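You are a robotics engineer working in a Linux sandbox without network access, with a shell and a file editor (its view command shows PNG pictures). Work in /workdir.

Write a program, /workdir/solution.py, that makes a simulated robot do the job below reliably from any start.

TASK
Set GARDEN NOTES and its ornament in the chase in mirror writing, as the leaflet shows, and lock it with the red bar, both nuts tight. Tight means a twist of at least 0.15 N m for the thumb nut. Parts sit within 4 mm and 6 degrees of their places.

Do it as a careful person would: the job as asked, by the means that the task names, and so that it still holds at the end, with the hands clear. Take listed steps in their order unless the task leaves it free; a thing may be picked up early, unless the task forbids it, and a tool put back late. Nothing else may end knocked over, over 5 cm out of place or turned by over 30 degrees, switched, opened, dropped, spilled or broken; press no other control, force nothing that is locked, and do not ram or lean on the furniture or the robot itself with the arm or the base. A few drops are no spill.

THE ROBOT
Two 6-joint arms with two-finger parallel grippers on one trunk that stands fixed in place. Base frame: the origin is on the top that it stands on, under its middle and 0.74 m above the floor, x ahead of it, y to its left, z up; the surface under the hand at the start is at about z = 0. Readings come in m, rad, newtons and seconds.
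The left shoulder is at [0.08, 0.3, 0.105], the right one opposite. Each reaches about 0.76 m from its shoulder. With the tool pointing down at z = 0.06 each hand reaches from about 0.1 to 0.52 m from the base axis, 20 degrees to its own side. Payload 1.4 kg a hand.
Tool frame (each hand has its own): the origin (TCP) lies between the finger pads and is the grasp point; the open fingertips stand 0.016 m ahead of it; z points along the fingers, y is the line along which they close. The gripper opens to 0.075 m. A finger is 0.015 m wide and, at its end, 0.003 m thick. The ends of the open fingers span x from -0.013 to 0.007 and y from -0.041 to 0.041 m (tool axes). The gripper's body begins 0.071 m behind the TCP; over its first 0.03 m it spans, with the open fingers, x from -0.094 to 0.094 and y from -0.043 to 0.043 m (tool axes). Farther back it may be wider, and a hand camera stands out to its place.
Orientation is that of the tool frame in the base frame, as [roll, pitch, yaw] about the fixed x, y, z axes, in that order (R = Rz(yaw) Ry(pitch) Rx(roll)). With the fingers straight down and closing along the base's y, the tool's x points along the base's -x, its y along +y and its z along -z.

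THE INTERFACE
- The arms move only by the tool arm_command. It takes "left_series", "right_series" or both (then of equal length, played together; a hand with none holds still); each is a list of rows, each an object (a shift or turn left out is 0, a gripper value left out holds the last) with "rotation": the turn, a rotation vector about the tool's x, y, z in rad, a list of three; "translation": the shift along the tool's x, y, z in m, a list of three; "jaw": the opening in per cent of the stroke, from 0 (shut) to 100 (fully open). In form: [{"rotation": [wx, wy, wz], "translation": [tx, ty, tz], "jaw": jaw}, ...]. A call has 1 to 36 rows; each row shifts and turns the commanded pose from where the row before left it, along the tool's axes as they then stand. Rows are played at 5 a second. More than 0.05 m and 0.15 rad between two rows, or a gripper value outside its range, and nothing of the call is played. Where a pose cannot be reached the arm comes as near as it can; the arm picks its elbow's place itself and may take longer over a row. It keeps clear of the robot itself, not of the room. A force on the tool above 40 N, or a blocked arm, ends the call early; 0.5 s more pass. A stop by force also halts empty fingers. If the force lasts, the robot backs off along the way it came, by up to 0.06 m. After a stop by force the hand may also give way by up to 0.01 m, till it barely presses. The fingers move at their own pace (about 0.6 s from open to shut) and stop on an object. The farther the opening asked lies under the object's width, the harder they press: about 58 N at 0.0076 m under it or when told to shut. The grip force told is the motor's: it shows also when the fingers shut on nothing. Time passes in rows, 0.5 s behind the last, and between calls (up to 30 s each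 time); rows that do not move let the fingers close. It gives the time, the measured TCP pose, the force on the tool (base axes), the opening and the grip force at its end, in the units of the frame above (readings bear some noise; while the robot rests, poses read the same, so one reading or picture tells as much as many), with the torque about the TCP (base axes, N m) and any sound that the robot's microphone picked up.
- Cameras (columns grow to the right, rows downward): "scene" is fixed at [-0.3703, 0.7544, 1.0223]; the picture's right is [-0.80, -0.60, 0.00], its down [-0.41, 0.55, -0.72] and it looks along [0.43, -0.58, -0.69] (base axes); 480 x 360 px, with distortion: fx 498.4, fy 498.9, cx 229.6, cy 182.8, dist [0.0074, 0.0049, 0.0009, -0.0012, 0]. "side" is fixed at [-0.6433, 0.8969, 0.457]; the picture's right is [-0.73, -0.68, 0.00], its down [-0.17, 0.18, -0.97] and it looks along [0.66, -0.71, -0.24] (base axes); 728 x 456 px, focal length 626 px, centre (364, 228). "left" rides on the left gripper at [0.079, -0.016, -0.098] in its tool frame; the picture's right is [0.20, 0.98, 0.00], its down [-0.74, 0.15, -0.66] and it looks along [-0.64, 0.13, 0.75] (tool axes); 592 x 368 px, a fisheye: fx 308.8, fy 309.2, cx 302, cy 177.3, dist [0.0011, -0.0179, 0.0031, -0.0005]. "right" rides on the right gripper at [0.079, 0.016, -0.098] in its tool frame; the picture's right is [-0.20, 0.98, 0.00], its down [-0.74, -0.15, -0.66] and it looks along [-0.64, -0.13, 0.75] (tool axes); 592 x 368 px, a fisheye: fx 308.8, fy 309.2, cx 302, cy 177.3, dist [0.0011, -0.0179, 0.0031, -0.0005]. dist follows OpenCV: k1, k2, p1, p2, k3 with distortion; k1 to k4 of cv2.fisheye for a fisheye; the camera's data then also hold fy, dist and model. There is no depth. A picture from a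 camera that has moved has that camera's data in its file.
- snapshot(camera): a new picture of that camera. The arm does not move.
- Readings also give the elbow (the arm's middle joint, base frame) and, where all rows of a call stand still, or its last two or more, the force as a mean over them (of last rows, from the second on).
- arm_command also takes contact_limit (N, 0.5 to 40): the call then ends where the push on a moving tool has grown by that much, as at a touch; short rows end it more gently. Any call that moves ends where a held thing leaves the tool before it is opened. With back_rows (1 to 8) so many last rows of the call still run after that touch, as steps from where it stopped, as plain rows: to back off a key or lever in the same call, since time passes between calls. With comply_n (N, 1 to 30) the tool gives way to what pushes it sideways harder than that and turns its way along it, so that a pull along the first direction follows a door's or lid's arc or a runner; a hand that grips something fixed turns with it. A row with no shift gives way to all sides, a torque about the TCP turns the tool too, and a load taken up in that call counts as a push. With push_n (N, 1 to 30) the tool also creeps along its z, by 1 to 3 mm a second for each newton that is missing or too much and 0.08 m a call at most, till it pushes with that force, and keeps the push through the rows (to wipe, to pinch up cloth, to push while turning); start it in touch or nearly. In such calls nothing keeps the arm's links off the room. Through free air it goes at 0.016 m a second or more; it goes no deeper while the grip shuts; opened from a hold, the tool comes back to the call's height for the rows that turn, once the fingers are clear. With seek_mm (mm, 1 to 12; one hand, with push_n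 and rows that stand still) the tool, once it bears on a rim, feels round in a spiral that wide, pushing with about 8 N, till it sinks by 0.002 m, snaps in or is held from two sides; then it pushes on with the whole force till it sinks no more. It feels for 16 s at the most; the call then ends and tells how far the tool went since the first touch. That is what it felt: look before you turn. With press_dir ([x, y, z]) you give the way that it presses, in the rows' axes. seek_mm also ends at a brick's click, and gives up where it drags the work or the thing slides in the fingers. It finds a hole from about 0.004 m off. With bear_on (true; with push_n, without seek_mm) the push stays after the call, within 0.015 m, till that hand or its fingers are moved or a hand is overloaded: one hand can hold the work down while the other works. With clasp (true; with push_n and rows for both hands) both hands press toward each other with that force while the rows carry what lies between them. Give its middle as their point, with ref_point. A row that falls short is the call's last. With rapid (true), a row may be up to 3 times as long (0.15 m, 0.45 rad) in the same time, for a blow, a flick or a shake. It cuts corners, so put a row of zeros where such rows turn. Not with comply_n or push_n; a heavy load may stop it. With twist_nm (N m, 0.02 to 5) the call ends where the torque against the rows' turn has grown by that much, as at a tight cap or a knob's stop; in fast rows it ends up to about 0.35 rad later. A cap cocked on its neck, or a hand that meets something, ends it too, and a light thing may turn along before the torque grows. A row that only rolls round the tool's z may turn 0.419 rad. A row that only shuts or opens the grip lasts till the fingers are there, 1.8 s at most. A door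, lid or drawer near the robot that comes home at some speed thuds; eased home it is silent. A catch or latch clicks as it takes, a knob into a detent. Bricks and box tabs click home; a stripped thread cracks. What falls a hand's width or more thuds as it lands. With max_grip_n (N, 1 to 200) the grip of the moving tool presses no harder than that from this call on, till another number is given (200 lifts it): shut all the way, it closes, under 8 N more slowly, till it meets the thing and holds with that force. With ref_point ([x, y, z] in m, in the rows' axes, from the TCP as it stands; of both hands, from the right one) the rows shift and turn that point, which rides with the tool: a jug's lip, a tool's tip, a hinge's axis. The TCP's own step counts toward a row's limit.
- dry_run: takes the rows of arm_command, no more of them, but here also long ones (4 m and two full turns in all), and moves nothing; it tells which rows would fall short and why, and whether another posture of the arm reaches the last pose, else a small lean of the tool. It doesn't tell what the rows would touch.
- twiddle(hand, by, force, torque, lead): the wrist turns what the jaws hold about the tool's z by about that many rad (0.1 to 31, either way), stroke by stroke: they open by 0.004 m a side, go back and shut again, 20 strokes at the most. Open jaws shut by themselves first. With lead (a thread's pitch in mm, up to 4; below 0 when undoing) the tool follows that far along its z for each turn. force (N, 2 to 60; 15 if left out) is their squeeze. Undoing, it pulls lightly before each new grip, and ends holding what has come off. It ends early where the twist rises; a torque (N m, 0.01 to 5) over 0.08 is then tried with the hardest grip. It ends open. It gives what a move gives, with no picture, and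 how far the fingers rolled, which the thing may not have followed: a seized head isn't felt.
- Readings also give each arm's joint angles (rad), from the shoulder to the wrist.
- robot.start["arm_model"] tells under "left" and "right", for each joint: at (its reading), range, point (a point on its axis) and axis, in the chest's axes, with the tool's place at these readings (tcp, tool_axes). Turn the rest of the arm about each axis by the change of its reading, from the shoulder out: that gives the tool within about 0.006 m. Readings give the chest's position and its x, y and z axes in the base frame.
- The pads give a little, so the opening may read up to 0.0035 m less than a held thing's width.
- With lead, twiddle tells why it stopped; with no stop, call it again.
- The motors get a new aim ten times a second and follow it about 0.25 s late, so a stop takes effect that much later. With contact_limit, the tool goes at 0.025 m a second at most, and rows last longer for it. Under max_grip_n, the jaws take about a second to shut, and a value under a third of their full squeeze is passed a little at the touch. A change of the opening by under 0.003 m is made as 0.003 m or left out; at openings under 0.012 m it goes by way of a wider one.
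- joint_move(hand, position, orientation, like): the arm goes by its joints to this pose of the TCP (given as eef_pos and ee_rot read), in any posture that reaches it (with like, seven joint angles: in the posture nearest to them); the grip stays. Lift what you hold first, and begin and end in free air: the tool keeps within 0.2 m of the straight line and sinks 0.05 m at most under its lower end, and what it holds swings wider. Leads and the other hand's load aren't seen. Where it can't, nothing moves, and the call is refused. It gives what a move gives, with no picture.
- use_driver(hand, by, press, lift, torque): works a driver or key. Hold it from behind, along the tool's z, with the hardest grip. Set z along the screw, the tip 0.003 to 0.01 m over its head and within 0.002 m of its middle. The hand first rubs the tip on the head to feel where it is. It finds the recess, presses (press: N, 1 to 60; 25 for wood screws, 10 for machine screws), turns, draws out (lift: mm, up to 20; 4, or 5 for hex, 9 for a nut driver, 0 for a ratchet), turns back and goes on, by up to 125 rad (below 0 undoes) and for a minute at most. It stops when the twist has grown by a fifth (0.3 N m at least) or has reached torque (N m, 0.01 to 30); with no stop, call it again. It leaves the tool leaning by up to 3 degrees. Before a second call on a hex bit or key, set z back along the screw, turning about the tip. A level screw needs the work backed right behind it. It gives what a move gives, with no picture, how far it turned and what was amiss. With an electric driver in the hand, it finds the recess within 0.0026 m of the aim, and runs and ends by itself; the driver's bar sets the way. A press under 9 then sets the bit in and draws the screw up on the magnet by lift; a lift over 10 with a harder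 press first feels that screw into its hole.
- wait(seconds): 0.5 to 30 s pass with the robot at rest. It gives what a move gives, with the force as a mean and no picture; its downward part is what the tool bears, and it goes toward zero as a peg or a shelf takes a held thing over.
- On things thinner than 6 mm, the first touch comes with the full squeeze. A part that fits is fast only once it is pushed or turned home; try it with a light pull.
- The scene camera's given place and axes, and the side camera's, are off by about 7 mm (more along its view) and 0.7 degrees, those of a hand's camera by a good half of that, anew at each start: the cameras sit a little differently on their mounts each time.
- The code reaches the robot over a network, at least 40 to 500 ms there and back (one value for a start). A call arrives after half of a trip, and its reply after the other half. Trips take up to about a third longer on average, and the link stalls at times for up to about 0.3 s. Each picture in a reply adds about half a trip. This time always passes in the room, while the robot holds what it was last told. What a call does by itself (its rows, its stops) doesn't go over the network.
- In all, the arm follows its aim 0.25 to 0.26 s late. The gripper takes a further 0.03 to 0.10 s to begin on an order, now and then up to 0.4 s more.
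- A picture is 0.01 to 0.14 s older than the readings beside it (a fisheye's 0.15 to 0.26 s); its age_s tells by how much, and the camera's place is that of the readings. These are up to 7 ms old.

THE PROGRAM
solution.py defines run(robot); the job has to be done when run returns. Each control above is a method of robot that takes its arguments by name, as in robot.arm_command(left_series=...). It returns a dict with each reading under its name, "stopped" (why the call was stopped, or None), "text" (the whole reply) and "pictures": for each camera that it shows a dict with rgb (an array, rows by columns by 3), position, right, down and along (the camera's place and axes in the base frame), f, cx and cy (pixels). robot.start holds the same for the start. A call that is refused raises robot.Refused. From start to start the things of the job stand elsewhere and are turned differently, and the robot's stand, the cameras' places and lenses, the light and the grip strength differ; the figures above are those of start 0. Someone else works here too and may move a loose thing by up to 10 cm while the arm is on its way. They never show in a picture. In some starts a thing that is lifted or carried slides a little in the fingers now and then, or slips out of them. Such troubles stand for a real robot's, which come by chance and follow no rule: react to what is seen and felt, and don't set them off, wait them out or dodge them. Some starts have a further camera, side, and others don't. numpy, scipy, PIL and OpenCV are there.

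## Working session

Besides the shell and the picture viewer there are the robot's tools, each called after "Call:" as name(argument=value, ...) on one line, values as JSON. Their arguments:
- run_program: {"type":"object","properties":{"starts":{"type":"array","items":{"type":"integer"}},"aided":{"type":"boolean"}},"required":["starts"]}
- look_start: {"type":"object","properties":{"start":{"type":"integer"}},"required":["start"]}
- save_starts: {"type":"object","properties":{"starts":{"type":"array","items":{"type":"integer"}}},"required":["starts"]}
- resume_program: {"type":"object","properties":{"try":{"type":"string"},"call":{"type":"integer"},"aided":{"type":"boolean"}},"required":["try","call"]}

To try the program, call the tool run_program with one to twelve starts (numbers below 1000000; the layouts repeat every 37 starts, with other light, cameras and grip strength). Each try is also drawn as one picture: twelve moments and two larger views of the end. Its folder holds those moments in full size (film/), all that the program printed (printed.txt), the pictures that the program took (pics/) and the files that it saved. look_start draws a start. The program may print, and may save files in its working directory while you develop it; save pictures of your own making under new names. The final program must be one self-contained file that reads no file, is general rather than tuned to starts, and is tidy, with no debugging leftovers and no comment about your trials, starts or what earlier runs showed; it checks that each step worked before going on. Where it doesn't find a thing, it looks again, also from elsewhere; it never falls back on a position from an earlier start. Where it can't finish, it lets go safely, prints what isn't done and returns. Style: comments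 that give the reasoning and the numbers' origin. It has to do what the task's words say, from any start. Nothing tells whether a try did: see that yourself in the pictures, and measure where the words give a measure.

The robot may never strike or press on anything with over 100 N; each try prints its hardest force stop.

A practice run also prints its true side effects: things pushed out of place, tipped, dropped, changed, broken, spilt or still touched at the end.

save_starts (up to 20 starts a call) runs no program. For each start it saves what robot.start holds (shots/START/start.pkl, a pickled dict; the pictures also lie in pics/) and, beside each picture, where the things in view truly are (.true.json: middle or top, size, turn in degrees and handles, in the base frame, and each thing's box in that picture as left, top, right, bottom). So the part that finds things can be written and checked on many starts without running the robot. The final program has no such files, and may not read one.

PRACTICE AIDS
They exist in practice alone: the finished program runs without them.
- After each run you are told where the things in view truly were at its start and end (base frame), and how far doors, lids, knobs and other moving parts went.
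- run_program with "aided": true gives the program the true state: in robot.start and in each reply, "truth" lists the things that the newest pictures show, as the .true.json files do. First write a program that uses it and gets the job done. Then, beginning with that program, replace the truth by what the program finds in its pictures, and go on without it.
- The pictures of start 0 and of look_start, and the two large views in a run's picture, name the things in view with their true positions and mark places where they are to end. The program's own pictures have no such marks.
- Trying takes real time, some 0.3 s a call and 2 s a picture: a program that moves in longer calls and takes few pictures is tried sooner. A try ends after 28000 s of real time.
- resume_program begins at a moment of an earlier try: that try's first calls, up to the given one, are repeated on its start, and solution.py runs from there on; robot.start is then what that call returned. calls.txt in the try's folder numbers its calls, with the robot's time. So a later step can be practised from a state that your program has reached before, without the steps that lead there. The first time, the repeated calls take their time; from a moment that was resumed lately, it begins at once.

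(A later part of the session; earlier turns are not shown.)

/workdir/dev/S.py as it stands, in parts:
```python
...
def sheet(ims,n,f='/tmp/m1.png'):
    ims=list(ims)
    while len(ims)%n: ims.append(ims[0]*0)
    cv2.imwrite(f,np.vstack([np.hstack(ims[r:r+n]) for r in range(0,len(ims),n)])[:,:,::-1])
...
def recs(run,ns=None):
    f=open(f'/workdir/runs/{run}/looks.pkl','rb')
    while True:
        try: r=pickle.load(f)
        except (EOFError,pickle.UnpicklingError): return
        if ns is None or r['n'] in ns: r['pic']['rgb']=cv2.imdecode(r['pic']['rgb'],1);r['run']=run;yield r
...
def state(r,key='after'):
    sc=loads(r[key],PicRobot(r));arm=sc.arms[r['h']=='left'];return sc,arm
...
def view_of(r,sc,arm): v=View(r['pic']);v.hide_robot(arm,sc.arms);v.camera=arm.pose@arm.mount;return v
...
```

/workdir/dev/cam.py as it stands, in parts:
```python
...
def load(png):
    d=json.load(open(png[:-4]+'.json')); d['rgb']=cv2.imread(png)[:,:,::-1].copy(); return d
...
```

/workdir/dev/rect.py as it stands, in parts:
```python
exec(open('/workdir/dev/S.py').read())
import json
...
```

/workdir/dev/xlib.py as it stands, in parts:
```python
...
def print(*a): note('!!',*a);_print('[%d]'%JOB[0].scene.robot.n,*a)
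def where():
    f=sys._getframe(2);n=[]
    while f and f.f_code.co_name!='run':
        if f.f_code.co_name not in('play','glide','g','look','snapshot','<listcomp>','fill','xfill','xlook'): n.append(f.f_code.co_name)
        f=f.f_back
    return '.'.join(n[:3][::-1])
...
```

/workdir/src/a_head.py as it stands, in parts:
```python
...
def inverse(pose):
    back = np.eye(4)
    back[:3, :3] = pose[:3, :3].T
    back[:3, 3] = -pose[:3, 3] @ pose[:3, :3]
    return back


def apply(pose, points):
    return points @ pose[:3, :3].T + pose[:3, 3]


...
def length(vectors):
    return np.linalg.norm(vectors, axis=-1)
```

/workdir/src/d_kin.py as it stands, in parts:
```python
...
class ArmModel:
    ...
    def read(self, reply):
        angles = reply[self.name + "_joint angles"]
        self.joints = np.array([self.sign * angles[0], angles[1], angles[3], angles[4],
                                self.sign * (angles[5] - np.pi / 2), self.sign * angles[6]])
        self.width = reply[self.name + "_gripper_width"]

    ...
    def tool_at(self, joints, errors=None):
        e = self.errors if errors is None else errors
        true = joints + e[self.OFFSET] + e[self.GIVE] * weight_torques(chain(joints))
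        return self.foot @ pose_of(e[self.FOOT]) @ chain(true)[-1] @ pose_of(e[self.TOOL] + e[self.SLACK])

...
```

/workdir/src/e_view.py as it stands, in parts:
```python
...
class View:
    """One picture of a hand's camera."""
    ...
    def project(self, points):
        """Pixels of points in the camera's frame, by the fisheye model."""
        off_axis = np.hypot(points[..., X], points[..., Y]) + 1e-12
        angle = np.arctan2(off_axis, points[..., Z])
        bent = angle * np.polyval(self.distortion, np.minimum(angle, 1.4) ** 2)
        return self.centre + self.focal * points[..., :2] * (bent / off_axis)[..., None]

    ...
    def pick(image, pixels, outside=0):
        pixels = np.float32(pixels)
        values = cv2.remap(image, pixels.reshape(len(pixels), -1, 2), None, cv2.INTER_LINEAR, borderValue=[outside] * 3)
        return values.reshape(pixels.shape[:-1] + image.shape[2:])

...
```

```bash
cd /workdir && awk '/===== 10 E/{p=1} p' runs/021_start49/log.txt | head -24 | cut -c1-190; awk '/===== 7 stick/{p=1} p' runs/021_start78/log.txt | head -48 | cut -c1-190
```

```text
===== 10 E call 426 t 998 real 2236 moves 1969 pics 204 n 82 cpu 65
TAKE E left 2 -16 cost 1.6 [213.3 252.3] 
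427 1004 r take.travel.park   lag [-7 -2  5 10  7 19] F [ 0  0 -1] M0.03 w45.8 
428 1008 l take.take.travel   lag [-30   0   9  -5 -23 -60] F [0 0 1] M-0.04 w45.9 
429 1010 l take.take.shake   lag [-31  -7   3   7 -20 -52] F [ 0  1 -1] M0.02 w45.9 
430 LOOK l take.take.confirm 19 chase:66/0.92  
431 1014 l take.settle.shake   lag [-40  -5   7  12 -19 -55] F [-2  0 -1] M0.03 w45.9 
432 1016 l take.settle.shake   lag [-25   3   3   4 -15 -52] F [0 0 1] M-0.05 w45.9 
433 1018 l take.take.lower   lag [-31   2   8 -11 -22 -60] F [0 0 0] M-0.03 w45.9 
434 1021 l take.settle.shake   lag [-32   4   2   4 -17 -55] F [ 0  1 -1] M-0.01 w45.9 
435 1024 l take.settle.shake   lag [-48   3   3   4 -15 -59] F [-1  0  0] M0.04 w45.9 
436 1026 l take.settle.shake   lag [-29  11   0   6 -15 -58] F [ 0  1 -1] M-0.01 w45.9 
437 1028 l fetch.take.take   lag [-31  13   0   4 -15 -58] F [-1 -1  0] M-0.04 w32.8 
438 1030 l take.take.rise   lag [-33   5  -4  11 -11 -42] F [ 0  0 -2] M0.02 w32.8 
439 1034 l carry.travel  H[ 0.   9.3 36.7 -0.  -0.5  0.4] lag [  6  22 -31  19   3  -4] F [-1  1  0] M0.01 w32.8 
440 1037 l hover.settle.shake  H[-1.6  8.2 27.7  0.1 -0.5 -0.2] lag [  6   8  -6   4  -1 -16] F [-2  1 -1] M0.04 w32.8 
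441 1040 l hover.settle.shake  H[ 1.3 11.  23.5  0.8 -1.3 -0.2] lag [  6   4 -15  -1  -2 -16] F [ 2 -2  0] M-0.01 w32.8 
442 1042 l hover.settle.shake  H[ 1.3 11.4 26.   0.6 -0.9 -0.4] lag [  6  15 -24   4  -4 -18] F [ 2 -2  1] M0.03 w32.8 
443 1045 l hover.settle.shake  H[ 2.1 11.5 25.1  0.8 -1.  -0.3] lag [  5  13 -24   2  -4 -18] F [0 0 0] M0.03 w32.8 
!! E: the left hand stays 15 mm short
444 1046 l free_hand.rise  H[-3.7 23.6 31.1  1.4 -1.5 -1. ] lag [  4   6 -18  12 -11 -24] F [ 2 -2 -1] M-0.02 w32.8 
445 1051 l put_down.carry.travel   lag [  3  22 -28  15 -13 -30] F [ 0  2 -1] M-0.01 w32.8 
446 1055 l free_hand.put_down.lower   lag [  7  28 -26  -4 -10 -15] F [-1  2  4] M-0.02 w32.8 
447 1056 l free_hand.put_down.release   lag [  9  23 -26   1  -7 -15] F [1 0 1] M-0.02 w45.8 
===== 7 stick call 285 t 607 real 1355 moves 1188 pics 120 n 54 cpu 48
TAKE stick right 2 -16 cost 8.5 [ 436.7 -319.8] 
286 616 r take.take.travel   lag [ -3  -7   9 -14   5   4] F [ 2 -1 -1] M0.00 w32.9 
287 618 r take.take.shake   lag [-2  2 -4 -3  0 -3] F [-1  0 -1] M0.00 w32.9 
288 LOOK r take.take.confirm 18 O:93/0.59  
289 620 r take.take.lower   lag [ -2   5  -1 -14  -5  -3] F [-1  0  1] M0.00 w32.9 
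290 623 r take.settle.shake   lag [-2  4 -4  6 -2 -5] F [0 0 1] M0.01 w32.9 
291 624 r fetch.take.take   lag [-2  4 -3  5 -2 -5] F [-2  0  0] M0.00 w19.8 
292 625 r take.take.rise   lag [-4 -5 -5  9 -1 -3] F [ 1 -1 -2] M-0.03 w19.8 
293 630 r carry.travel  H[ 2.  -8.8 39.6 -0.4 -0.2  0.5] lag [-4  6 -1  2  8  2] F [-3 -3 -2] M0.02 w19.8 
294 LOOK r carry.follow 18 O:76/0.49 T:31/0.57 chase:106/0.90 stick*:41/0.95 held[ 1.4 -0.   0.7  0.1  0.5 -0.1] 
295 633 r hover.settle.shake  H[-3.  -6.1 31.3  0.4  4.4  0. ] lag [ 0 -7  6 -9  7 -2] F [1 2 0] M-0.01 w19.8 
296 LOOK r set_stick.hover.follow 18 O:76/0.55 chase:106/0.92 stick*:42/0.91 held[ 1.4 -0.1  0.8  0.1  0.4 -0.1] 
297 636 r hover.settle.shake  H[-3.7 -6.7 31.3  0.1  4.9 -0. ] lag [-1 -1 -7  3  3 -3] F [0 0 0] M0.03 w19.8 
298 638 r hover.settle.shake  H[-3.9 -5.1 32.   0.4  4.7 -0.1] lag [ 1 -4 -1 -6  3 -3] F [ 2  3 -1] M0.01 w19.8 
299 640 r hover.settle.shake  H[-4.1 -8.5 35.  -0.2  5.2  0.1] lag [-2 -2  6 -4  1 -3] F [0 1 0] M-0.01 w19.8 
300 642 r hover.settle.shake  H[-3.8 -8.  33.5  0.   5.1  0.1] lag [-3 -5  7 -5  0 -3] F [ 0  0 -1] M0.02 w19.8 
301 644 r set_stick.lower  H[-3.8 -5.7 10.2  0.4  4.9 -0. ] lag [ -1  -5  14 -23  -1  -2] F [1 1 0] M0.02 w19.8 
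302 646 r set_stick.shake  H[ 1.2 -6.7 11.1  0.1  5.6 -0.1] lag [ 0 -3  8 -4 -9 -1] F [-2 -3 -1] M0.01 w19.8 
303 650 r set_stick  H[ 0.7 -8.8  4.4 -0.1  1.  -0.4] lag [ -3  -3  13  -2 -14  -9] F [-2 -4 -1] M-0.03 w19.8 
304 651 r set_stick  H[-0.5 -7.4  2.5 -0.2  0.5 -0.3] lag [-1  2  7 -5 -6 -7] F [ 0 -1  0] M0.00 w19.8 
305 652 r set_stick.release  T[ 2.5 -9.1 25.3] lag [-1 -7 20 -9 -3 -6] F [-3 -3 -1] M-0.02 w24.8 
306 654 r set_stick.release.rise  T[  1.4 -11.   61.4] lag [ -2 -11  22 -10  -1  -3] F [1 1 1] M0.00 w24.8 
307 LOOK r set_stick.release 18 O:76/0.50 T:23/0.51 chase:112/0.92  
308 655 r set_stick.push_home  T[  0.8 -29.8  49.5] lag [ 0 -8 20  1 -6  1] F [-2 -4 -1] M0.01 w0.0 
309 657 r set_stick.push_home.lower  T[  4.6 -26.6  22.8] lag [ -2  -6   5 -12  -9   3] F [2 4 1] M-0.01 w0.0 
310 659 r set_stick.push_home  T[  3.9 -13.7  21.5] lag [ -4 -10  12   7   4 -15] F [2 5 2] M-0.01 w0.0 
311 662 r set_stick.push_home.shake  T[  3.4 -14.1  25.7] lag [-2 -7 23 -2  9 -8] F [-2 -3  0] M-0.01 w0.0 
312 663 r set_stick.push_home  T[  3.7 -20.3  24.4] lag [0 3 0 7 5 1] F [-1 -4 -1] M0.01 w0.0 
313 665 r set_stick.push_home.rise  T[  2.9 -20.5  69.2] lag [  0 -11  17 -10   1   1] F [2 2 0] M0.00 w0.0 
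314 LOOK r set_stick.push_home 18 O:78/0.52 chase:114/0.92 stick:33/0.49  
!! stick: the stick is not seen in its place
TAKE stick left 2 -8 cost 52.6 [344.7  77.6] 
315 670 r take.travel.park   lag [-20  -2 -10  27 -16 -32] F [0 0 1] M0.01 w0.0 
316 674 l take.take.travel  T[-4.2 -3.4 64.6] lag [-17  -2  11   7  10 -14] F [-2  2 -1] M0.00 w32.9 
317 677 l take.take.shake  T[-1.6 -4.4 59.1] lag [-15  -6   3   4  12  -9] F [ 3 -1  1] M0.00 w32.9 
318 LOOK l take.take.confirm 18 chase:103/0.97  
319 680 l take.take.shake  T[-2.5 -3.3 60.3] lag [-12  -7  10   1  15  -5] F [2 0 0] M-0.01 w32.9 
320 LOOK l take.take.confirm 18 chase:103/0.97  
321 682 l take.take.shake  T[-1.8 -5.1 58.8] lag [-14  -4  -1   6  16  -5] F [-1  1  0] M0.04 w32.9 
322 LOOK l take.take.confirm 18 chase:103/0.97  
323 685 l take.take.shake  T[-4.9 -3.8 61.1] lag [-16 -10  17   0  16  -5] F [ 1 -1  1] M-0.04 w32.9 
324 LOOK l take.take.confirm 18 chase:103/0.96  
325 687 l take.settle.shake  T[-5.  -3.9 61.3] lag [-17  -8  16   2  15  -7] F [ 0 -1  0] M0.02 w32.9 
326 690 l take.settle.shake  T[-2.  -4.7 58.4] lag [-15 -10   7   0  15  -5] F [ 2 -2  1] M0.04 w32.9 
327 692 l take.settle.shake  T[-1.6 -5.  58.6] lag [-15  -6   2   3  15  -5] F [ 2 -1  0] M0.00 w32.9 
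328 694 l take.settle.shake  T[-3.8 -4.6 59. ] lag [-17 -11  11   2  15  -5] F [ 1 -2  0] M-0.01 w32.9 
!! stick: the left hand stays 7 mm short
```

```bash
cd /workdir && grep -E "^[0-9]+ [0-9]+ " runs/021_start49/log.txt | awk '{h=$3; if(h!=p){print prev; print "   -> " $0; n=0} else if(++n==1) print "      " $0; p=h; prev=$0}' | cut -c1-110 | sed -n 10,64p
```

```text
23 56 r survey.travel.park   lag [-3  4 -1  8  7 19] F [0 1 1] M0.07 w0.0 
   -> 24 62 l survey.travel   lag [ -5  -5  -2   1 -12   5] F [-1  2 -1] M0.00 w0.0 
      26 66 l survey.travel   lag [ -1  -2   6  -1 -12  -7] F [-1  2 -2] M0.01 w0.0 
32 82 l survey.travel.park   lag [12 -5  3  3 -2 -7] F [ 0 -1  1] M0.01 w0.0 
   -> 33 87 r survey.travel   lag [  0   4 -10  11 -10  12] F [-1 -1  0] M0.03 w0.0 
      35 91 r survey.travel   lag [ -2  -3  -5   1 -13   5] F [ 1 -1  0] M0.02 w0.0 
37 98 r survey.travel.park   lag [  9  -8   8   1  -5 -12] F [0 2 1] M-0.02 w0.0 
   -> 38 100 l survey.travel   lag [ 9  2 -3  6 -5  9] F [-2  0 -1] M-0.01 w0.0 
      40 105 l survey.travel   lag [ 0 -6  9 -3 -2 -3] F [-2  1 -2] M-0.02 w0.0 
42 110 l survey.travel.park   lag [ 14 -21  15   8   0   9] F [ 1 -1  2] M0.00 w0.0 
   -> 43 114 r survey.travel   lag [ -2   6 -11   9   4   0] F [-1 -2 -2] M0.01 w0.0 
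      45 123 r survey.travel   lag [ -9   0   7 -13   7 -18] F [1 1 0] M0.01 w0.0 
51 140 r survey.travel.park   lag [ 2 -3  8  3  7 26] F [0 0 0] M0.04 w0.0 
   -> 52 146 l survey.travel   lag [ 5  0 -3 -3 13 -4] F [1 0 0] M-0.04 w0.0 
      54 153 l survey.travel.park   lag [ 9 -8  3 -8 10 30] F [0 1 0] M0.03 w0.0 
54 153 l survey.travel.park   lag [ 9 -8  3 -8 10 30] F [0 1 0] M0.03 w0.0 
   -> 55 158 r survey.travel   lag [  3   3   1   4 -10  12] F [2 0 1] M0.00 w0.0 
      57 163 r survey.travel.park   lag [23  4  4  8 -7 -5] F [ 0 -1  1] M-0.03 w0.0 
57 163 r survey.travel.park   lag [23  4  4  8 -7 -5] F [ 0 -1  1] M-0.03 w0.0 
   -> 58 166 l survey.travel   lag [ 4 -4 -2  3  9  7] F [-1 -1 -2] M0.03 w0.0 
      60 170 l survey.travel   lag [ 0 -8  4  6  2 10] F [-2  1 -1] M0.01 w0.0 
62 176 l take.travel.park   lag [ 7 -1 -4  9  7  9] F [0 0 1] M0.04 w0.0 
   -> 63 180 r take.take.travel   lag [  7   5  -2  -7 -11  17] F [-1 -1 -1] M0.01 w33.0 
      64 182 r take.take.shake   lag [ 0 -1 -6  4 -9  5] F [3 0 0] M0.00 w33.0 
130 332 r take.travel.park   lag [  6 -10  -2  20   9  27] F [ 0  0 -1] M0.04 w46.0 
   -> 131 336 l take.take.travel   lag [ 7  2  0  0 -6  2] F [-3  2 -1] M-0.04 w45.6 
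      132 339 l take.take.shake   lag [-3  0 -3  6 -5  3] F [-2  0  0] M-0.02 w45.6 
157 395 l take.travel.park   lag [-18   4 -10  19 -12 -31] F [ 0 -1 -1] M-0.02 w45.8 
   -> 158 399 r take.take.travel   lag [-10 -10  11   5   9  -9] F [-3  0 -1] M0.00 w46.0 
      159 401 r take.take.shake   lag [ -7 -11  10   0   6   0] F [-3  1 -1] M0.00 w46.0 
206 506 r take.travel.park   lag [-11 -11   7  16   3  12] F [ 0  1 -2] M0.01 w45.9 
   -> 207 510 l take.take.travel   lag [  1  17 -17  16  -9   3] F [-2  2  0] M0.05 w45.8 
      208 512 l take.take.shake   lag [  7  14 -12   6  -6  -3] F [-2  2  0] M-0.03 w45.8 
250 610 l take.travel.park   lag [-25 -12   7  18  -8 -50] F [1 0 1] M0.00 w45.9 
   -> 251 615 r take.take.travel   lag [-12   6   4  -7  58  44] F [ 2 15  8] M0.21 w45.4 
      252 618 r take.take.shake   lag [ -8   0   7 -28  76  18] F [0 9 1] M-0.07 w45.5 
291 701 r take.travel.park   lag [-12  -4 -10  22   6   8] F [-1  0  0] M0.04 w39.3 
   -> 292 708 l take.take.travel   lag [ 17  38 -48   9  -8   2] F [-1  4 -1] M0.03 w45.9 
      293 710 l take.take.shake   lag [  9  27 -37  11  -1  -7] F [ 0 -2  1] M0.01 w45.9 
377 894 l take.travel.park   lag [-35 -25  17  15   1 -33] F [0 0 1] M0.05 w45.9 
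   -> 378 899 r take.take.travel   lag [  1   9  -5  -8 -10  11] F [-1 -2  0] M0.05 w46.3 
      379 902 r take.take.shake   lag [-7  4 -5  1 -5 -2] F [-1  0  0] M0.01 w46.3 
427 1004 r take.travel.park   lag [-7 -2  5 10  7 19] F [ 0  0 -1] M0.03 w45.8 
   -> 428 1008 l take.take.travel   lag [-30   0   9  -5 -23 -60] F [0 0 1] M-0.04 w45.9 
      429 1010 l take.take.shake   lag [-31  -7   3   7 -20 -52] F [ 0  1 -1] M0.02 w45.9 
548 1266 l take.travel.park   lag [-31  -8  19   0   6 -27] F [0 0 0] M0.06 w45.8 
   -> 549 1271 r take.take.travel   lag [-3 -1  6 -9 -9  7] F [-2 -1 -1] M0.02 w45.8 
      550 1274 r take.take.shake   lag [ 3 -7 12 -5 -6  2] F [ 0 -1 -1] M-0.03 w45.8 
584 1343 r take.travel.park   lag [-3 -3  0 14  6 13] F [0 1 0] M0.02 w45.9 
   -> 585 1347 l take.take.travel   lag [ -4  17  -4 -23  -2  -4] F [-1  2 -1] M0.03 w45.8 
      586 1349 l take.take.shake   lag [ -4  17 -20  -9   5 -11] F [ 1 -2  0] M-0.02 w45.8 
627 1429 l take.travel.park   lag [-14 -10  12   7  15 -39] F [ 0  0 -1] M-0.03 w45.8 
   -> 628 1434 r take.take.travel   lag [ -4   5   5  -1  -5 -15] F [ 0 -4 -1] M-0.03 w45.9 
      629 1437 r take.take.shake   lag [ -1   1 -10   3  -2  -5] F [1 2 0] M0.00 w45.9 
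644 1474 r take.travel.park   lag [ -3   0  -4  15  -9 -23] F [0 1 0] M-0.04 w46.0 
```

```bash
cd /workdir && grep joint_move runs/021_start49/log.txt | cut -d' ' -f1,3 | tr '\n' ';'; echo; cat > /tmp/t4.py <<'E'
import re,numpy as np,sys
np.set_printoptions(precision=0,suppress=True,linewidth=200)
for run in sys.argv[1:]:
  seg=[];cur=None
  for l in open(f'/workdir/runs/{run}/log.txt'):
    m=re.match(r'(\d+) \d+ ([lr]) (\S+).*lag \[([^\]]*)\]',l)
    if not m: continue
    n,h,w,lag=int(m[1]),m[2],m[3],np.array(m[4].split(),float)
    if cur is None or cur[0]!=h or 'reset' in w: cur=[h,n,[], 'reset' in w];seg.append(cur)
    if 'settle' in w or 'take.shake' in w: cur[2].append(lag)
  print(run)
  for h,n,L,r in seg:
    if L: print(h,n,'R' if r else ' ',len(L),np.mean(L,0))
E
python3 /tmp/t4.py 021_start49 021_start67 021_start78
```

```text
1 r;7 l;150 l;180 r;277 r;287 r;561 r;576 r;672 l;782 r;821 r;907 r;919 r;921 r;1017 l;1070 l;1177 l;1203 l;
021_start49
r 63   17 [ 2.  2. -3.  1. -3.  2.]
l 131   11 [ 2. -5.  0. -0. -2.  3.]
r 158   12 [ -7. -13.  16.  -4.   3.   3.]
r 180 R 8 [ 1. -2.  0.  0. -1.  1.]
l 207   14 [  2.  11. -13.   8.  -6.  -8.]
r 251   15 [ -8.  -2.   3. -17.  50.   5.]
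r 277 R 4 [ -4.  -0.   1. -16.  28.   3.]
l 292   34 [  6.  10. -14.   5.  -1. -16.]
r 378   18 [-2. -1.  3. -3. -3. -2.]
l 428   66 [  1.  21. -27.   8.  -5. -19.]
r 549   4 [ 2. -4.  7. -6. -6.  2.]
r 561 R 3 [-1. -2. -1.  0. -2.  1.]
l 585   24 [ -2.  16. -14.  -8.   8. -16.]
r 628   6 [-1. -2.  2. -1.  0. -3.]
l 645   16 [ -5.  14. -12.  -8.   7. -19.]
r 681   19 [ 8. -2.  7. -3. -5. -2.]
l 717   17 [-0.  1. -3. -2.  0. -1.]
r 782 R 15 [ 0.  1.  1. -3. -1.  2.]
r 821 R 40 [ 7.  2. -5.  0. -3.  8.]
r 907 R 5 [ 1.  1. -7.  6. -3.  1.]
l 926   52 [10.  2.  7.  2. -5.  5.]
l 1017 R 17 [-0. -1. -4.  6.  3. -2.]
l 1070 R 24 [ -3.   4. -12.   7.   2.  -5.]
l 1177 R 6 [-1.  0.  3. -2.  2. -3.]
021_start67
r 52   7 [ 0. -1. -2. -0. -2. -0.]
l 96   6 [ 0. -2.  3.  0.  4. -0.]
r 117   11 [-1. -2.  6. -6.  3. -3.]
l 157   2 [-0.  1.  1.  0.  4.  2.]
r 171   18 [ 5. -8.  9. -2. -5. -3.]
l 223   3 [-0.  1.  1.  1. -0.  0.]
r 238   31 [ 3. -8.  3.  6. -6. -7.]
r 316 R 3 [ 0.  1.  0. -4. -4. -1.]
r 333 R 13 [ 3.  2. -7. -1.  2. -1.]
r 391 R 10 [ 1.  1. -4. -5.  2. -0.]
l 430   6 [-5.  3.  1. -4.  9.  4.]
r 456   26 [ 5.  4. -8.  7. -8.  4.]
r 527 R 13 [ 3.  5. -1. -3.  4.  3.]
r 584 R 8 [-25.   9.   2. -11.  -3.  -0.]
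r 606 R 1 [-34.  28.  18. -93.  -2.  -2.]
r 609 R 2 [-19.  15.   6. -20.   0.  -1.]
r 613 R 1 [ -1.  -2.   5. -12.   0.   0.]
r 619 R 1 [-32.  30.  20. -91.   1.   1.]
r 622 R 2 [-19.  16.  12. -40.   2.   0.]
r 626 R 1 [-2.  0.  1. -2.  0.  0.]
021_start78
l 60   5 [-2. -2.  3. -1.  0. -3.]
r 91   20 [-2. -5.  6. -4.  0. -3.]
l 140   4 [-4. -4. 10. -7.  2. -5.]
l 151 R 9 [-2.  2. -4.  3.  2. -0.]
r 179   12 [  4. -10.  12.   0.  -9.  -4.]
r 201 R 8 [ 1.  0. -0.  0. -1. -0.]
l 228   12 [-4.  1. -4.  6.  1.  0.]
r 265   4 [ 0.  5. -6.  2.  4. -2.]
r 279 R 7 [-1. -2.  0. -3.  2. -3.]
l 316   40 [-16. -13.  19.  -2.  13.  -8.]
r 387   1 [ 1. -4.  8. -1.  2.  1.]
l 396   24 [-28. -23.  40.  -7.  19. -19.]
```

```bash
cd /workdir && grep -E "=====|DONE|TAKE|!!" runs/021_start67/log.txt | cut -c1-100 | sed 's/ real.*//' | paste -sd' ' | sed 's/=====/\n/g' | cut -c1-260; awk '/===== 15 bar/{p=1} p' runs/021_start67/log.txt | head -110 | cut -c1-150
```

```text
 0 stick call 50 t 118 TAKE stick right 0 -24 cost 3.3 [ 577.5 -421.5]  DONE 0 stick [-0.6  0.2  0.  -0.   0.  -0. ] 97/0.95 
 1 N call 76 t 173 TAKE N right 0 0 cost 0.5 [ 443.2 -391.2]  DONE 1 N [ 0.5 -0.2  0.1 -0.  -0.   0.3] 109/0.82 
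 2 E call 94 t 207 TAKE E left 2 8 cost 3.8 [368.1 122.9]  DONE 2 E [ 1.  -0.7  0.   0.   0.  -0.4] 105/0.86 
 3 D call 115 t 253 TAKE D right 0 -16 cost 1.1 [252.5 106.8]  DONE 3 D [ 0.2 -0.2  0.1 -0.  -0.   0.1] 103/0.83 
 4 R call 138 t 306 TAKE R right 0 -8 cost 0.6 [ 344.6 -288.9]  DONE 4 R [ 0.2  0.1  0.1 -0.  -0.   0.2] 106/0.88 
 5 A call 155 t 341 TAKE A left 2 -16 cost 4.5 [463.2 174.8] spot[380.   0.] TAKE A right 0 -8 cost 0.7 [378.7   2.3]  DONE 5 A [ 0.3 -0.8  0.1 -0.  -0.   0.2] 101/0.79 
 6 G call 199 t 429 TAKE G right 0 -16 cost 0.9 [ 251.6 -245.5]  DONE 6 G [ 0.7 -0.1  0.  -0.   0.   0.4] 126/0.82 
 7 stick call 221 t 471 TAKE stick left 0 0 cost 6.4 [254.1 295.1] spot[300.  80.] TAKE stick right 0 -8 cost 4.4 [297.6  82.4]  DONE 7 stick [ 0.5  0.   0.  -0.  -0.   0. ] 52/0.97 
 8 leaf call 273 t 580 TAKE leaf right 0 0 cost 0.5 [212.5  27.6]  DONE 8 leaf [ 0.1  0.2  0.1 -0.   0.  -0.7] 96/0.82 
 9 S call 301 t 635 TAKE S right 0 0 cost 0.5 [ 323.4 -443.8]  DONE 9 S [ 0.  -0.3  0.1 -0.  -0.   1. ] 114/0.82 
 10 E call 322 t 677 TAKE E right 1 0 cost 4.0 [ 219.5 -312.5] spot[ 280. -260.] TAKE E right 0 0 cost 0.5 [ 276.8 -259.7]  DONE 10 E [ 0.4 -0.2  0.   0.  -0.   0.2] 92/0.89 
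 11 T call 353 t 736 TAKE T right 2 0 cost 3.6 [148.1 -41.1] spot[300. -20.] TAKE T right 0 0 cost 0.5 [299.1 -20.9]  DONE 11 T [ 0.3 -0.5 -0.   0.   0.  -0.7] 89/0.83 
 12 O call 382 t 796 TAKE O right 0 -16 cost 1.6 [ 207.  -461.4]  DONE 12 O [ 1.7 -0.2  0.1 -0.   0.   0.2] 124/0.84 
 13 N call 409 t 852 TAKE N right 0 -8 cost 1.3 [134.9  81.2]  DONE 13 N [ 0.1 -0.7  0.  -0.  -0.   0.1] 82/0.90 
 14 stick call 428 t 886 TAKE stick left 0 0 cost 6.9 [304.5 216.5] spot[300.  80.] !! stick: the stick is not where it was TAKE stick left 0 0 cost 6.8 [257.8 251.5] spot[300.  80.] TAKE stick right 0 -8 cost 5.6 [300.4  82.2]  DONE 14 stick [ 0.3 -0.1  0.   
 15 bar call 486 t 1009 TAKE bar right 0 0 cost 2.9 [ 237.1 -108.5]  DONE 15 bar [-1.2 -0.5  0.   0.   0.1 -0.4] 108/0.56 
 16 nut call 513 t 1064 TAKE nut right 0 0 cost 2.9 [323.8  36. ]  DONE 16 nut [-0.2 -0.5  0.2  0.   0.   0. ] 40/0.91 
 17 nut call 587 t 1297 TAKE nut right 0 0 cost 6.8 [ 400.1 -489.8]  !! nut: the right hand stays 11 mm short TAKE nut right 0 -8 cost 7.0 [ 399.6 -490.7]  !! nut: stopped in row 8 (right hand): the arm was blocked; the commanded pose is now the measured o TAK
===== 15 bar call 486 t 1009 real 2453 moves 2174 pics 208 n 92 cpu 73
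TAKE bar right 0 0 cost 2.9 [ 237.1 -108.5] 
487 1014 r take.take.travel   lag [  5  -1 -11  10  -5  -4] F [1 2 0] M-0.01 w36.0 
488 1017 r take.take.shake   lag [  8   5 -12   9  -5   3] F [-1 -1 -1] M0.00 w36.0 
489 LOOK r take.take.confirm 19 chase:76/0.88 N:43/0.52  
490 1020 r take.settle.shake   lag [  3   3  -9   7 -12   5] F [0 0 0] M-0.02 w36.0 
491 1022 r take.take.lower   lag [  3   9 -14  -3 -15   5] F [1 1 4] M-0.01 w36.0 
492 1024 r take.settle.shake   lag [  4   3 -12   7 -13   4] F [ 0 -1  0] M-0.01 w36.0 
493 1027 r take.settle.shake   lag [ 10   2  -9   7 -10   6] F [0 1 0] M-0.01 w36.0 
494 1029 r take.settle.shake   lag [  4   3 -11   7 -11   6] F [-1 -1  0] M0.07 w36.0 
495 1030 r fetch.take.take   lag [  5   5 -11   6 -11   6] F [0 0 0] M0.00 w23.2 
496 1032 r take.take.rise   lag [  7   1 -16  17  -8   4] F [ 0  0 -3] M0.04 w23.2 
497 1036 r carry.travel  H[ 1.8 -1.9 38.5 -0.3 -1.   0.5] lag [  5  15 -19  22 -16  14] F [-3 -1 -2] M0.00 w23.2 
498 LOOK r carry.follow 19 chase:44/0.89 bar*:86/0.84 held[-0.9 -0.1 -0.2  0.1 -0.5 -0.2] 
499 1038 r hover.settle.shake  H[ 2.2 -0.5 23.1  0.  -0.5 -0.1] lag [ 6  4 -4  9 -9  5] F [0 0 0] M0.03 w23.2 
500 1041 r hover.settle.shake  H[ 1.5 -0.6 22.  -0.  -0.3 -0.2] lag [ 6  3 -5 10 -9  2] F [1 0 0] M0.02 w23.2 
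501 LOOK r set_bar.hover.follow 19 chase:42/0.90 bar*:86/0.87 held[-0.8 -0.1 -0.3  0.2 -0.5 -0.1] 
502 1044 r hover.settle.shake  H[ 0.6 -1.5 22.1 -0.2 -0.1 -0.1] lag [  7   3  -5   8 -10   4] F [-2 -1 -2] M-0.01 w23.2 
503 1046 r hover.settle.shake  H[ 1.2 -1.  22.7 -0.  -0.3 -0.1] lag [ 7  5 -5 10 -8  3] F [2 0 0] M-0.01 w23.2 
504 1048 r hover.settle.shake  H[ 0.8 -0.4 22.5 -0.1 -0.2  0.1] lag [  5   3  -2   7 -10   4] F [ 1  0 -1] M-0.05 w23.2 
505 1051 r hover.settle.shake  H[ 0.2 -0.9 22.1 -0.2 -0.1  0. ] lag [  5   3  -3   7 -10   4] F [-1  0 -2] M0.00 w23.2 
506 1053 r hover.settle.shake  H[-0.3 -0.9 22.2 -0.2  0.  -0. ] lag [  5   3  -3   4 -10   4] F [-1  0 -1] M-0.01 w23.2 
507 1056 r hover.settle.shake  H[ 0.5 -1.8 22.6 -0.  -0.2 -0.2] lag [ 9  5 -4  6 -9  3] F [ 1  0 -2] M0.02 w23.2 
508 1058 r set_bar.shake  H[ 0.8 -0.4 17.1 -0.1 -0.2  0.1] lag [  5   6   1   3 -10   4] F [ 1  0 -1] M-0.05 w23.2 
509 1060 r set_bar.shake  H[-0.5 -0.7 14.9 -0.2  0.1  0.1] lag [  5   2  -3   4 -10   4] F [3 1 0] M-0.02 w23.2 
510 1062 r set_bar.lower  H[-0.5  0.  10.5 -0.2 -0.   0.2] lag [  3   6  -2  -1 -12   5] F [ 1  0 -1] M0.00 w23.2 
511 1063 r set_bar.release  T[ 0.6 -0.3 29.9] lag [  6   4   5  -1 -10   5] F [-3 -1 -1] M-0.05 w30.2 
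512 1064 r set_bar.release.rise  T[ 1.2  0.  63.7] lag [ 4 -1 -1  6 -9  2] F [ 0  1 -1] M0.02 w30.2 
513 LOOK r set_bar.release 19 chase:89/0.75 bar:108/0.56  
DONE 15 bar [-1.2 -0.5  0.   0.   0.1 -0.4] 108/0.56
===== 16 nut call 513 t 1064 real 2600 moves 2311 pics 215 n 96 cpu 76
TAKE nut right 0 0 cost 2.9 [323.8  36. ] 
514 1072 r take.take.travel   lag [ 4  0 -8 -1 -5 -7] F [ 2  2 -1] M-0.03 w34.2 
515 1075 r take.take.shake   lag [  4   4 -10   1  -7   2] F [2 3 1] M0.02 w34.2 
516 LOOK r take.take.confirm 19 chase:23/0.93  
517 1077 r take.settle.shake   lag [  4   3  -6   4 -10   1] F [-2 -2  0] M0.00 w34.2 
518 1080 r take.take.lower   lag [  4   6  -4 -10 -11   1] F [-1  0  1] M-0.03 w34.2 
519 1082 r take.settle.shake   lag [  4   4  -7   4 -10   2] F [ 0 -2  1] M0.01 w34.2 
520 1083 r fetch.take.take   lag [  4   4  -9   6 -10   2] F [1 0 0] M-0.02 w21.1 
521 1085 r take.take.rise   lag [  5   0 -15  15  -7   3] F [ 1  0 -2] M0.01 w21.1 
522 1088 r set_nut.carry.travel  H[ -1.   -0.8  35.2   0.3   0.6 129.6] lag [  3  -3   2  -7 -10  -7] F [2 2 0] M-0.01 w21.1 
523 1091 r hover.settle.shake  H[  0.3  -0.4  14.1  -0.3   0.  129.9] lag [  3   6   0  -1 -10  -1] F [ 0 -1 -1] M0.01 w21.1 
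524 LOOK r set_nut.hover.follow 19 chase:92/0.75 nut*:18/0.91 held[ 0.2  0.2 -0.4  0.  -0.3  0. ] 
525 1093 r set_nut.shake  H[ -1.4  -1.5   9.3   0.1   0.4 130. ] lag [  4   8   3 -14 -11   2] F [-1  1  8] M-0.01 w21.1 
526 1111 r set_nut  H[ -0.8   0.6   5.1  -1.2   0.1 130.3] lag [ -8  13 -23  23 -20  -5] F [-1 -2  3] M0.06 w21.1 
527 1112 r set_nut.reset_aim joint_move H[ -0.3  -0.    5.5  -1.4   0.3 130.2] lag [ 0  0  1  0 -4 -2] F [0 0 2] M-0.01 w21.1 
528 1118 r set_nut.screw.twist  T[ 0.2  0.8 26.3] lag [ 4 -6 10 -6 -1 26] F [0 0 4] M0.04 w21.1 
529 1120 r set_nut.screw  T[-1.1  1.2 25.4] lag [ 2 -4  4 -6 -1 10] F [1 0 1] M0.02 w32.2 
530 1126 r set_nut.screw  T[-3.5  1.7 26. ] lag [ -1  -1  -3  -3   5 -34] F [2 1 1] M-0.04 w32.2 
531 1129 r screw.settle.shake  T[-0.6  3.1 25.9] lag [-1  0 -1  2  4 -1] F [-1  0  0] M0.03 w32.2 
532 1131 r screw.settle.shake  T[-0.4  1.4 25.8] lag [-1 -3  1  0  2 -1] F [2 0 0] M-0.01 w32.2 
533 LOOK r set_nut.screw 19 chase:82/0.76  
534 1134 r screw.settle.shake  T[-0.7  0.4 26.2] lag [ 1  0 -3  1  3  0] F [-2  0  0] M-0.03 w32.2 
535 1135 r set_nut.screw  T[-0.7  0.7 26.2] lag [ 0  0 -3  1  3  0] F [-2  0  0] M0.01 w21.7 
536 1142 r set_nut.screw.twist  T[-0.3 -1.2 25.9] lag [ 5  1 -1  2 -2 22] F [0 0 4] M0.05 w21.7 
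537 1144 r set_nut.screw  T[-0.4 -1.3 25.9] lag [ 5  1 -1  1 -2 20] F [ 0  0 -1] M-0.04 w31.6 
538 1150 r set_nut.screw  T[-1.7 -0.2 26.8] lag [  1  -3   2  -4   5 -31] F [2 1 0] M0.02 w31.6 
539 1153 r screw.settle.shake  T[-0.2 -0.2 26.3] lag [ 4  1 -1  0  4  2] F [0 0 0] M-0.01 w31.6 
540 LOOK r set_nut.screw 19 chase:80/0.75  
541 1154 r set_nut.screw  T[-0.5  0.9 26.4] lag [ 2  1 -1 -1  4  1] F [1 0 0] M0.02 w21.6 
542 1161 r set_nut.screw.twist  T[-0.3 -0.  26.1] lag [ 3  2  1 -1  3 19] F [ 2 -1  4] M0.08 w21.6 
543 1163 r set_nut.screw  T[-0.3 -0.7 26.1] lag [ 5  2  1 -2  3 16] F [ 0  0 -1] M-0.02 w32.5 
544 1170 r set_nut.screw  T[-2.8  0.1 25.9] lag [ -1  -4   1  -8   5 -33] F [1 1 0] M-0.02 w32.5 
545 1172 r screw.settle.shake  T[-0.3 -0.1 25.8] lag [ 4  0  0 -3  5  2] F [0 0 0] M-0.03 w32.5 
546 1173 r set_nut.screw  T[-0.4  1.3 25.9] lag [-1  0  0 -2  4  2] F [2 0 2] M0.03 w21.3 
547 1180 r set_nut.screw.twist  T[-0.6 -0.  25. ] lag [ 4  3 -2  1  4 22] F [0 0 3] M0.03 w21.3 
548 1181 r set_nut.screw  T[-0.8 -0.7 24.5] lag [ 6  3 -4  1  4 13] F [0 0 0] M0.01 w32.3 
549 1188 r set_nut.screw  T[-2.6  0.2 26.2] lag [ -3   1  -1  -4   3 -37] F [2 1 0] M-0.02 w32.3 
550 1190 r screw.settle.shake  T[-0.8  0.8 25.8] lag [ 0  5 -3 -1  5  0] F [-1 -1  0] M-0.03 w32.3 
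551 1191 r set_nut.screw  T[-0.1  1.1 25.8] lag [ 0  5 -3  2  5  1] F [0 0 0] M0.00 w21.7 
552 1198 r set_nut.screw.twist  T[-0.5 -0.4 24.5] lag [ 3  7 -4  3  2 19] F [1 0 4] M0.04 w21.7 
553 1199 r set_nut.screw  T[ 0.9 -0.4 25.4] lag [ 3  5  2 -1  2  7] F [-2  0  1] M0.03 w31.6 
554 1206 r set_nut.screw  T[-2.1 -1.1 25.7] lag [  2   2   0  -7   4 -30] F [1 1 0] M0.00 w31.6 
555 1208 r screw.settle.shake  T[-0.9 -1.1 25.5] lag [ 4  7 -3 -4  2  3] F [2 1 1] M-0.03 w31.6 
556 1210 r screw.settle.shake  T[ 1.2 -0.4 25.9] lag [ 4  4  2 -3  2  3] F [-1 -1 -1] M-0.01 w31.6 
557 LOOK r set_nut.screw 19 chase:79/0.80  
558 1212 r set_nut.screw  T[ 0.1 -1.3 25.7] lag [ 4  6  0 -2  2  3] F [2 2 2] M-0.01 w21.4 
559 1219 r set_nut.screw.twist  T[-1.   0.7 24.8] lag [ 6  5  0 -3 11 26] F [1 1 3] M0.03 w21.4 
560 1220 r set_nut.screw  T[-1.9  0.2 23.7] lag [ 6  6 -5 -3  9 13] F [-1  0  0] M0.02 w32.3 
561 1226 r set_nut.screw  T[-4.  -0.7 24.7] lag [  1   5  -4  -9   6 -31] F [2 1 0] M-0.01 w32.3 
562 1229 r screw.settle.shake  T[-0.2 -0.1 25.4] lag [ 5  8 -2 -3  6  6] F [1 0 0] M0.04 w32.3 
563 1230 r set_nut.screw  T[-0.6  0.7 25.5] lag [ 1  8 -2 -4  4  6] F [0 1 2] M-0.01 w21.6 
564 1237 r set_nut.screw.twist  T[-1.  -0.8 23.8] lag [ 6  5  1 -6  3 28] F [1 0 3] M0.02 w21.4 
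565 1238 r set_nut.screw  T[-1.2 -1.2 23.4] lag [ 8  5 -1 -6  5 18] F [ 2 -1  1] M0.00 w32.3 
566 1245 r set_nut.screw  T[-2.9 -1.3 25.8] lag [  4   9  -1 -11   5 -26] F [2 0 0] M-0.01 w32.3 
567 1247 r screw.settle.shake  T[-1.4 -0.9 24.5] lag [ 6 10 -4 -5  5  5] F [0 2 0] M-0.03 w32.3 
568 1250 r screw.settle.shake  T[-1.  -0.7 23.9] lag [ 6  9 -5 -4  5  7] F [0 0 0] M0.01 w32.3 
569 1251 r set_nut.screw  T[-1.1 -0.1 23.9] lag [ 4  9 -5 -4  5  7] F [0 0 0] M0.00 w21.7 
570 1257 r set_nut.screw.twist  T[-1.3 -0.5 23. ] lag [ 5 11 -6 -2  2 22] F [ 0 -1  4] M0.04 w21.7 
571 1259 r set_nut.screw  T[-0.7 -0.4 23.6] lag [ 5 13 -6 -2  3 10] F [2 1 1] M0.00 w31.6 
572 1265 r set_nut.screw  T[-3.1 -1.  24.7] lag [  2   7   0 -15   5 -29] F [2 0 2] M-0.01 w31.6 
573 1268 r screw.settle.shake  T[-0.1  0.6 24.7] lag [ 2 10  0 -7  5  4] F [-2 -1  0] M-0.02 w31.6 
574 LOOK r set_nut.screw 19 chase:78/0.81  
575 1269 r set_nut.screw  T[-0.1  0.1 24.7] lag [ 2 10  0 -9  5  2] F [-1  0 -1] M-0.01 w21.3 
576 1276 r set_nut.screw.twist  T[-0.4 -0.2 23.8] lag [ 5 11  1 -6  4 28] F [-2 -1  2] M0.05 w21.1 
577 1277 r set_nut.screw  T[-0.7 -0.9 23.3] lag [ 7 11 -1 -7  4 18] F [2 0 0] M0.02 w32.2 
578 1284 r set_nut.screw  T[-2.9 -0.9 24.1] lag [  2   8   0 -14   5 -27] F [2 1 0] M-0.06 w32.2 
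579 1286 r screw.settle.shake  T[-0.1 -0.3 24.2] lag [  5   9   2 -11   5   6] F [-1 -1  0] M-0.03 w32.2 
580 1287 r set_nut.screw  T[-0.6 -0.5 23.6] lag [  5   7   2 -13   5   6] F [-3 -1 -1] M0.02 w21.6 
581 1291 r set_nut.screw.twist  T[ 0.6 -0.4 23.4] lag [-129 -194  260  -64   10 1796] F [1 1 1] M-0.22 w21.6 STOP stopped in row 16 (right hand): the 
582 1292 r screw.twist.reset_aim joint_move T[ 0.6 -0.5 23.4] lag [0 0 0 0 1 6] F [0 0 0] M0.00 w21.6 
583 1294 r set_nut.screw.twist  T[ 0.6 -0.6 23.4] lag [-127 -118  169  -48    4 1279] F [-1  0  2] M-0.10 w21.6 STOP stopped in row 4 (right hand): th
584 1294 r screw.twist.reset_aim joint_move T[ 0.6 -0.6 23.4] lag [0 0 0 0 0 0] F [ 0 -1  0] M0.02 w21.6 
585 1296 r set_nut.screw  T[ 0.6 -0.6 23.4] lag [0 0 0 0 0 0] F [-1 -1  0] M0.00 w31.6 
586 1297 r set_nut.screw.rise  T[ 2.7  0.4 54.4] lag [ 1 -4 -2  7  2  4] F [-1  0 -1] M0.01 w31.6 
587 LOOK r set_nut.screw 19 chase:142/0.87  
DONE 16 nut [-0.2 -0.5  0.2  0.   0.   0. ] 40/0.91
===== 17 nut call 587 t 1297 real 3337 moves 3032 pics 228 n 103 cpu 80
TAKE nut right 0 0 cost 6.8 [ 400.1 -489.8] 
588 1303 r take.take.travel   lag [-17   2   8 -26   3  -4] F [-3  5  0] M0.00 w34.6 
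```

```bash
cd /workdir && cat > dev/mosaic.py <<'E'
exec(open('/workdir/dev/S.py').read())
c=.004
x,y=np.meshgrid(np.arange(.8,-.1,-c),np.arange(.7,-.8,-c),indexing='ij');P=np.stack([x,y,0*x],-1)
ims=[]
for run in sys.argv[1:]:
    rs=[r for r in recs(run) if 'survey' in r['tag']][:25];last,_=state(rs[-1]);st=[]
    for r in rs:
        sc,a=state(r);v=view_of(r,sc,a);fa=last.arms[r['h']=='left'];e=fa.errors.copy();e[fa.SLACK]=0
        cam=fa.tool_at(a.joints,e)@fa.mount
        px=v.project(apply(inverse(cam),P));d=P-cam[:3,3];good=(View.pick(v.hidden,px,1)==0)&(length(d)<.6)&(-d[...,2]>length(d)*.42)
        col=View.pick(cv2.GaussianBlur(v.rgb,(0,0),1),px);R,G,B=cv2.split(col)
        st.append(np.where(good[...,None],np.stack([(B-R)/(B+R+6),(R-G)/(R+G+6),G/np.median(G[good])],-1),np.nan))
    st=np.array(st)
    import warnings;warnings.simplefilter('ignore')
    lo=np.nanmin(st[...,0],0);md=np.nanmedian(st[...,0],0);br=np.nanmedian(st[...,2],0)
    f=lambda m:np.where(np.isnan(m)[...,None],0,cv2.applyColorMap(np.uint8(np.clip((np.nan_to_num(m)+.1)/.35,0,1)*255),cv2.COLORMAP_TURBO)[...,::-1]).astype(np.uint8)
    ims+=[f(md),f(lo),np.uint8(np.clip(np.nan_to_num(br)*150,0,255))[...,None].repeat(3,2)]
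sheet(ims,3)
E
python3 dev/mosaic.py 021_start37 021_start49 021_start67 021_start78 020_start5
```

```text
(no output)
```

View /tmp/m1.png

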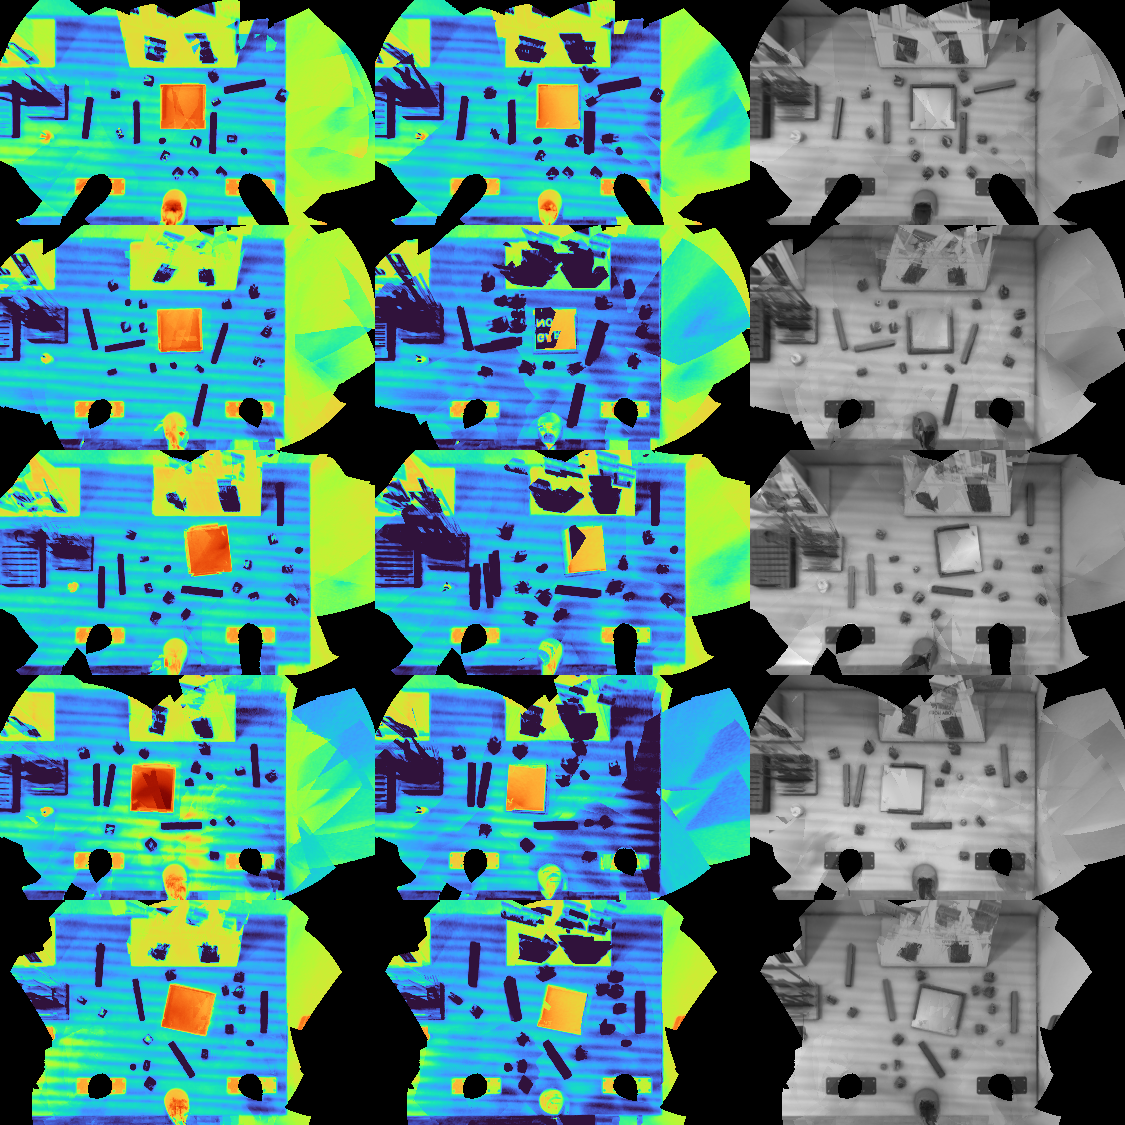

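```bash
cd /workdir && cat > /tmp/t5.py <<'E'
exec(open('/workdir/dev/S.py').read())
np.set_printoptions(precision=3)
for run in '021_start37 021_start49 021_start67 021_start78 020_start5 020_start0 020_start30'.split():
    T={'left':[],'right':[]}
    for r in recs(run):
        v=View(r['pic']);rgb=r['pic']['rgb'].reshape(-1,3).astype(float);t=rgb.sum(0)/v.rgb.reshape(-1,3).astype(float).sum(0);T[r['h']].append(t[[0,2]])
    for h,t in T.items():
        if len(t): print(run,h,len(t),'R',np.percentile(t,[0,10,50,90,100],0)[:,0],'B',np.percentile(t,[0,10,50,90,100],0)[:,1])
print('start pics')
o=[]
for k in range(37):
    s=pickle.load(open(f'/workdir/shots/{k}/start.pkl','rb'))
    for h in('left','right'):
        p=s['pictures'][h];v=View(p);t=p['rgb'].reshape(-1,3).astype(float).sum(0)/v.rgb.reshape(-1,3).astype(float).sum(0);o.append(t[[0,2]])
o=np.array(o).reshape(37,4);print(np.percentile(o,[0,10,50,90,100],0))
E
python3 /tmp/t5.py
```

```text
021_start37 left 6 R [1.092 1.093 1.098 1.133 1.15 ] B [0.755 0.76  0.771 0.78  0.781]
021_start37 right 6 R [1.137 1.139 1.141 1.142 1.143] B [0.759 0.76  0.765 0.771 0.776]
021_start49 left 144 R [1.178 1.181 1.187 1.198 1.212] B [0.699 0.706 0.719 0.729 0.735]
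021_start49 right 73 R [1.165 1.178 1.184 1.195 1.212] B [0.693 0.703 0.713 0.723 0.767]
021_start67 left 22 R [1.269 1.273 1.277 1.279 1.287] B [0.697 0.706 0.71  0.718 0.723]
021_start67 right 83 R [1.227 1.248 1.255 1.261 1.269] B [0.698 0.706 0.715 0.726 0.784]
021_start78 left 55 R [1.166 1.178 1.18  1.193 1.203] B [0.716 0.73  0.745 0.747 0.755]
021_start78 right 35 R [1.167 1.194 1.229 1.238 1.241] B [0.688 0.696 0.709 0.754 0.801]
020_start5 left 20 R [1.226 1.229 1.232 1.238 1.24 ] B [0.696 0.699 0.706 0.708 0.712]
020_start5 right 21 R [1.188 1.189 1.2   1.203 1.206] B [0.714 0.719 0.728 0.738 0.739]
020_start0 left 15 R [1.183 1.19  1.192 1.203 1.204] B [0.732 0.733 0.749 0.753 0.763]
020_start0 right 24 R [1.228 1.233 1.24  1.258 1.262] B [0.706 0.71  0.73  0.739 0.75 ]
020_start30 left 17 R [1.226 1.227 1.232 1.235 1.237] B [0.799 0.8   0.807 0.812 0.814]
020_start30 right 32 R [1.21  1.222 1.228 1.234 1.271] B [0.706 0.722 0.727 0.74  0.792]
start pics
[[1.137 0.656 1.145 0.694]
 [1.177 0.686 1.17  0.705]
 [1.227 0.71  1.216 0.748]
 [1.26  0.748 1.243 0.775]
 [1.3   0.799 1.277 0.8  ]]
```

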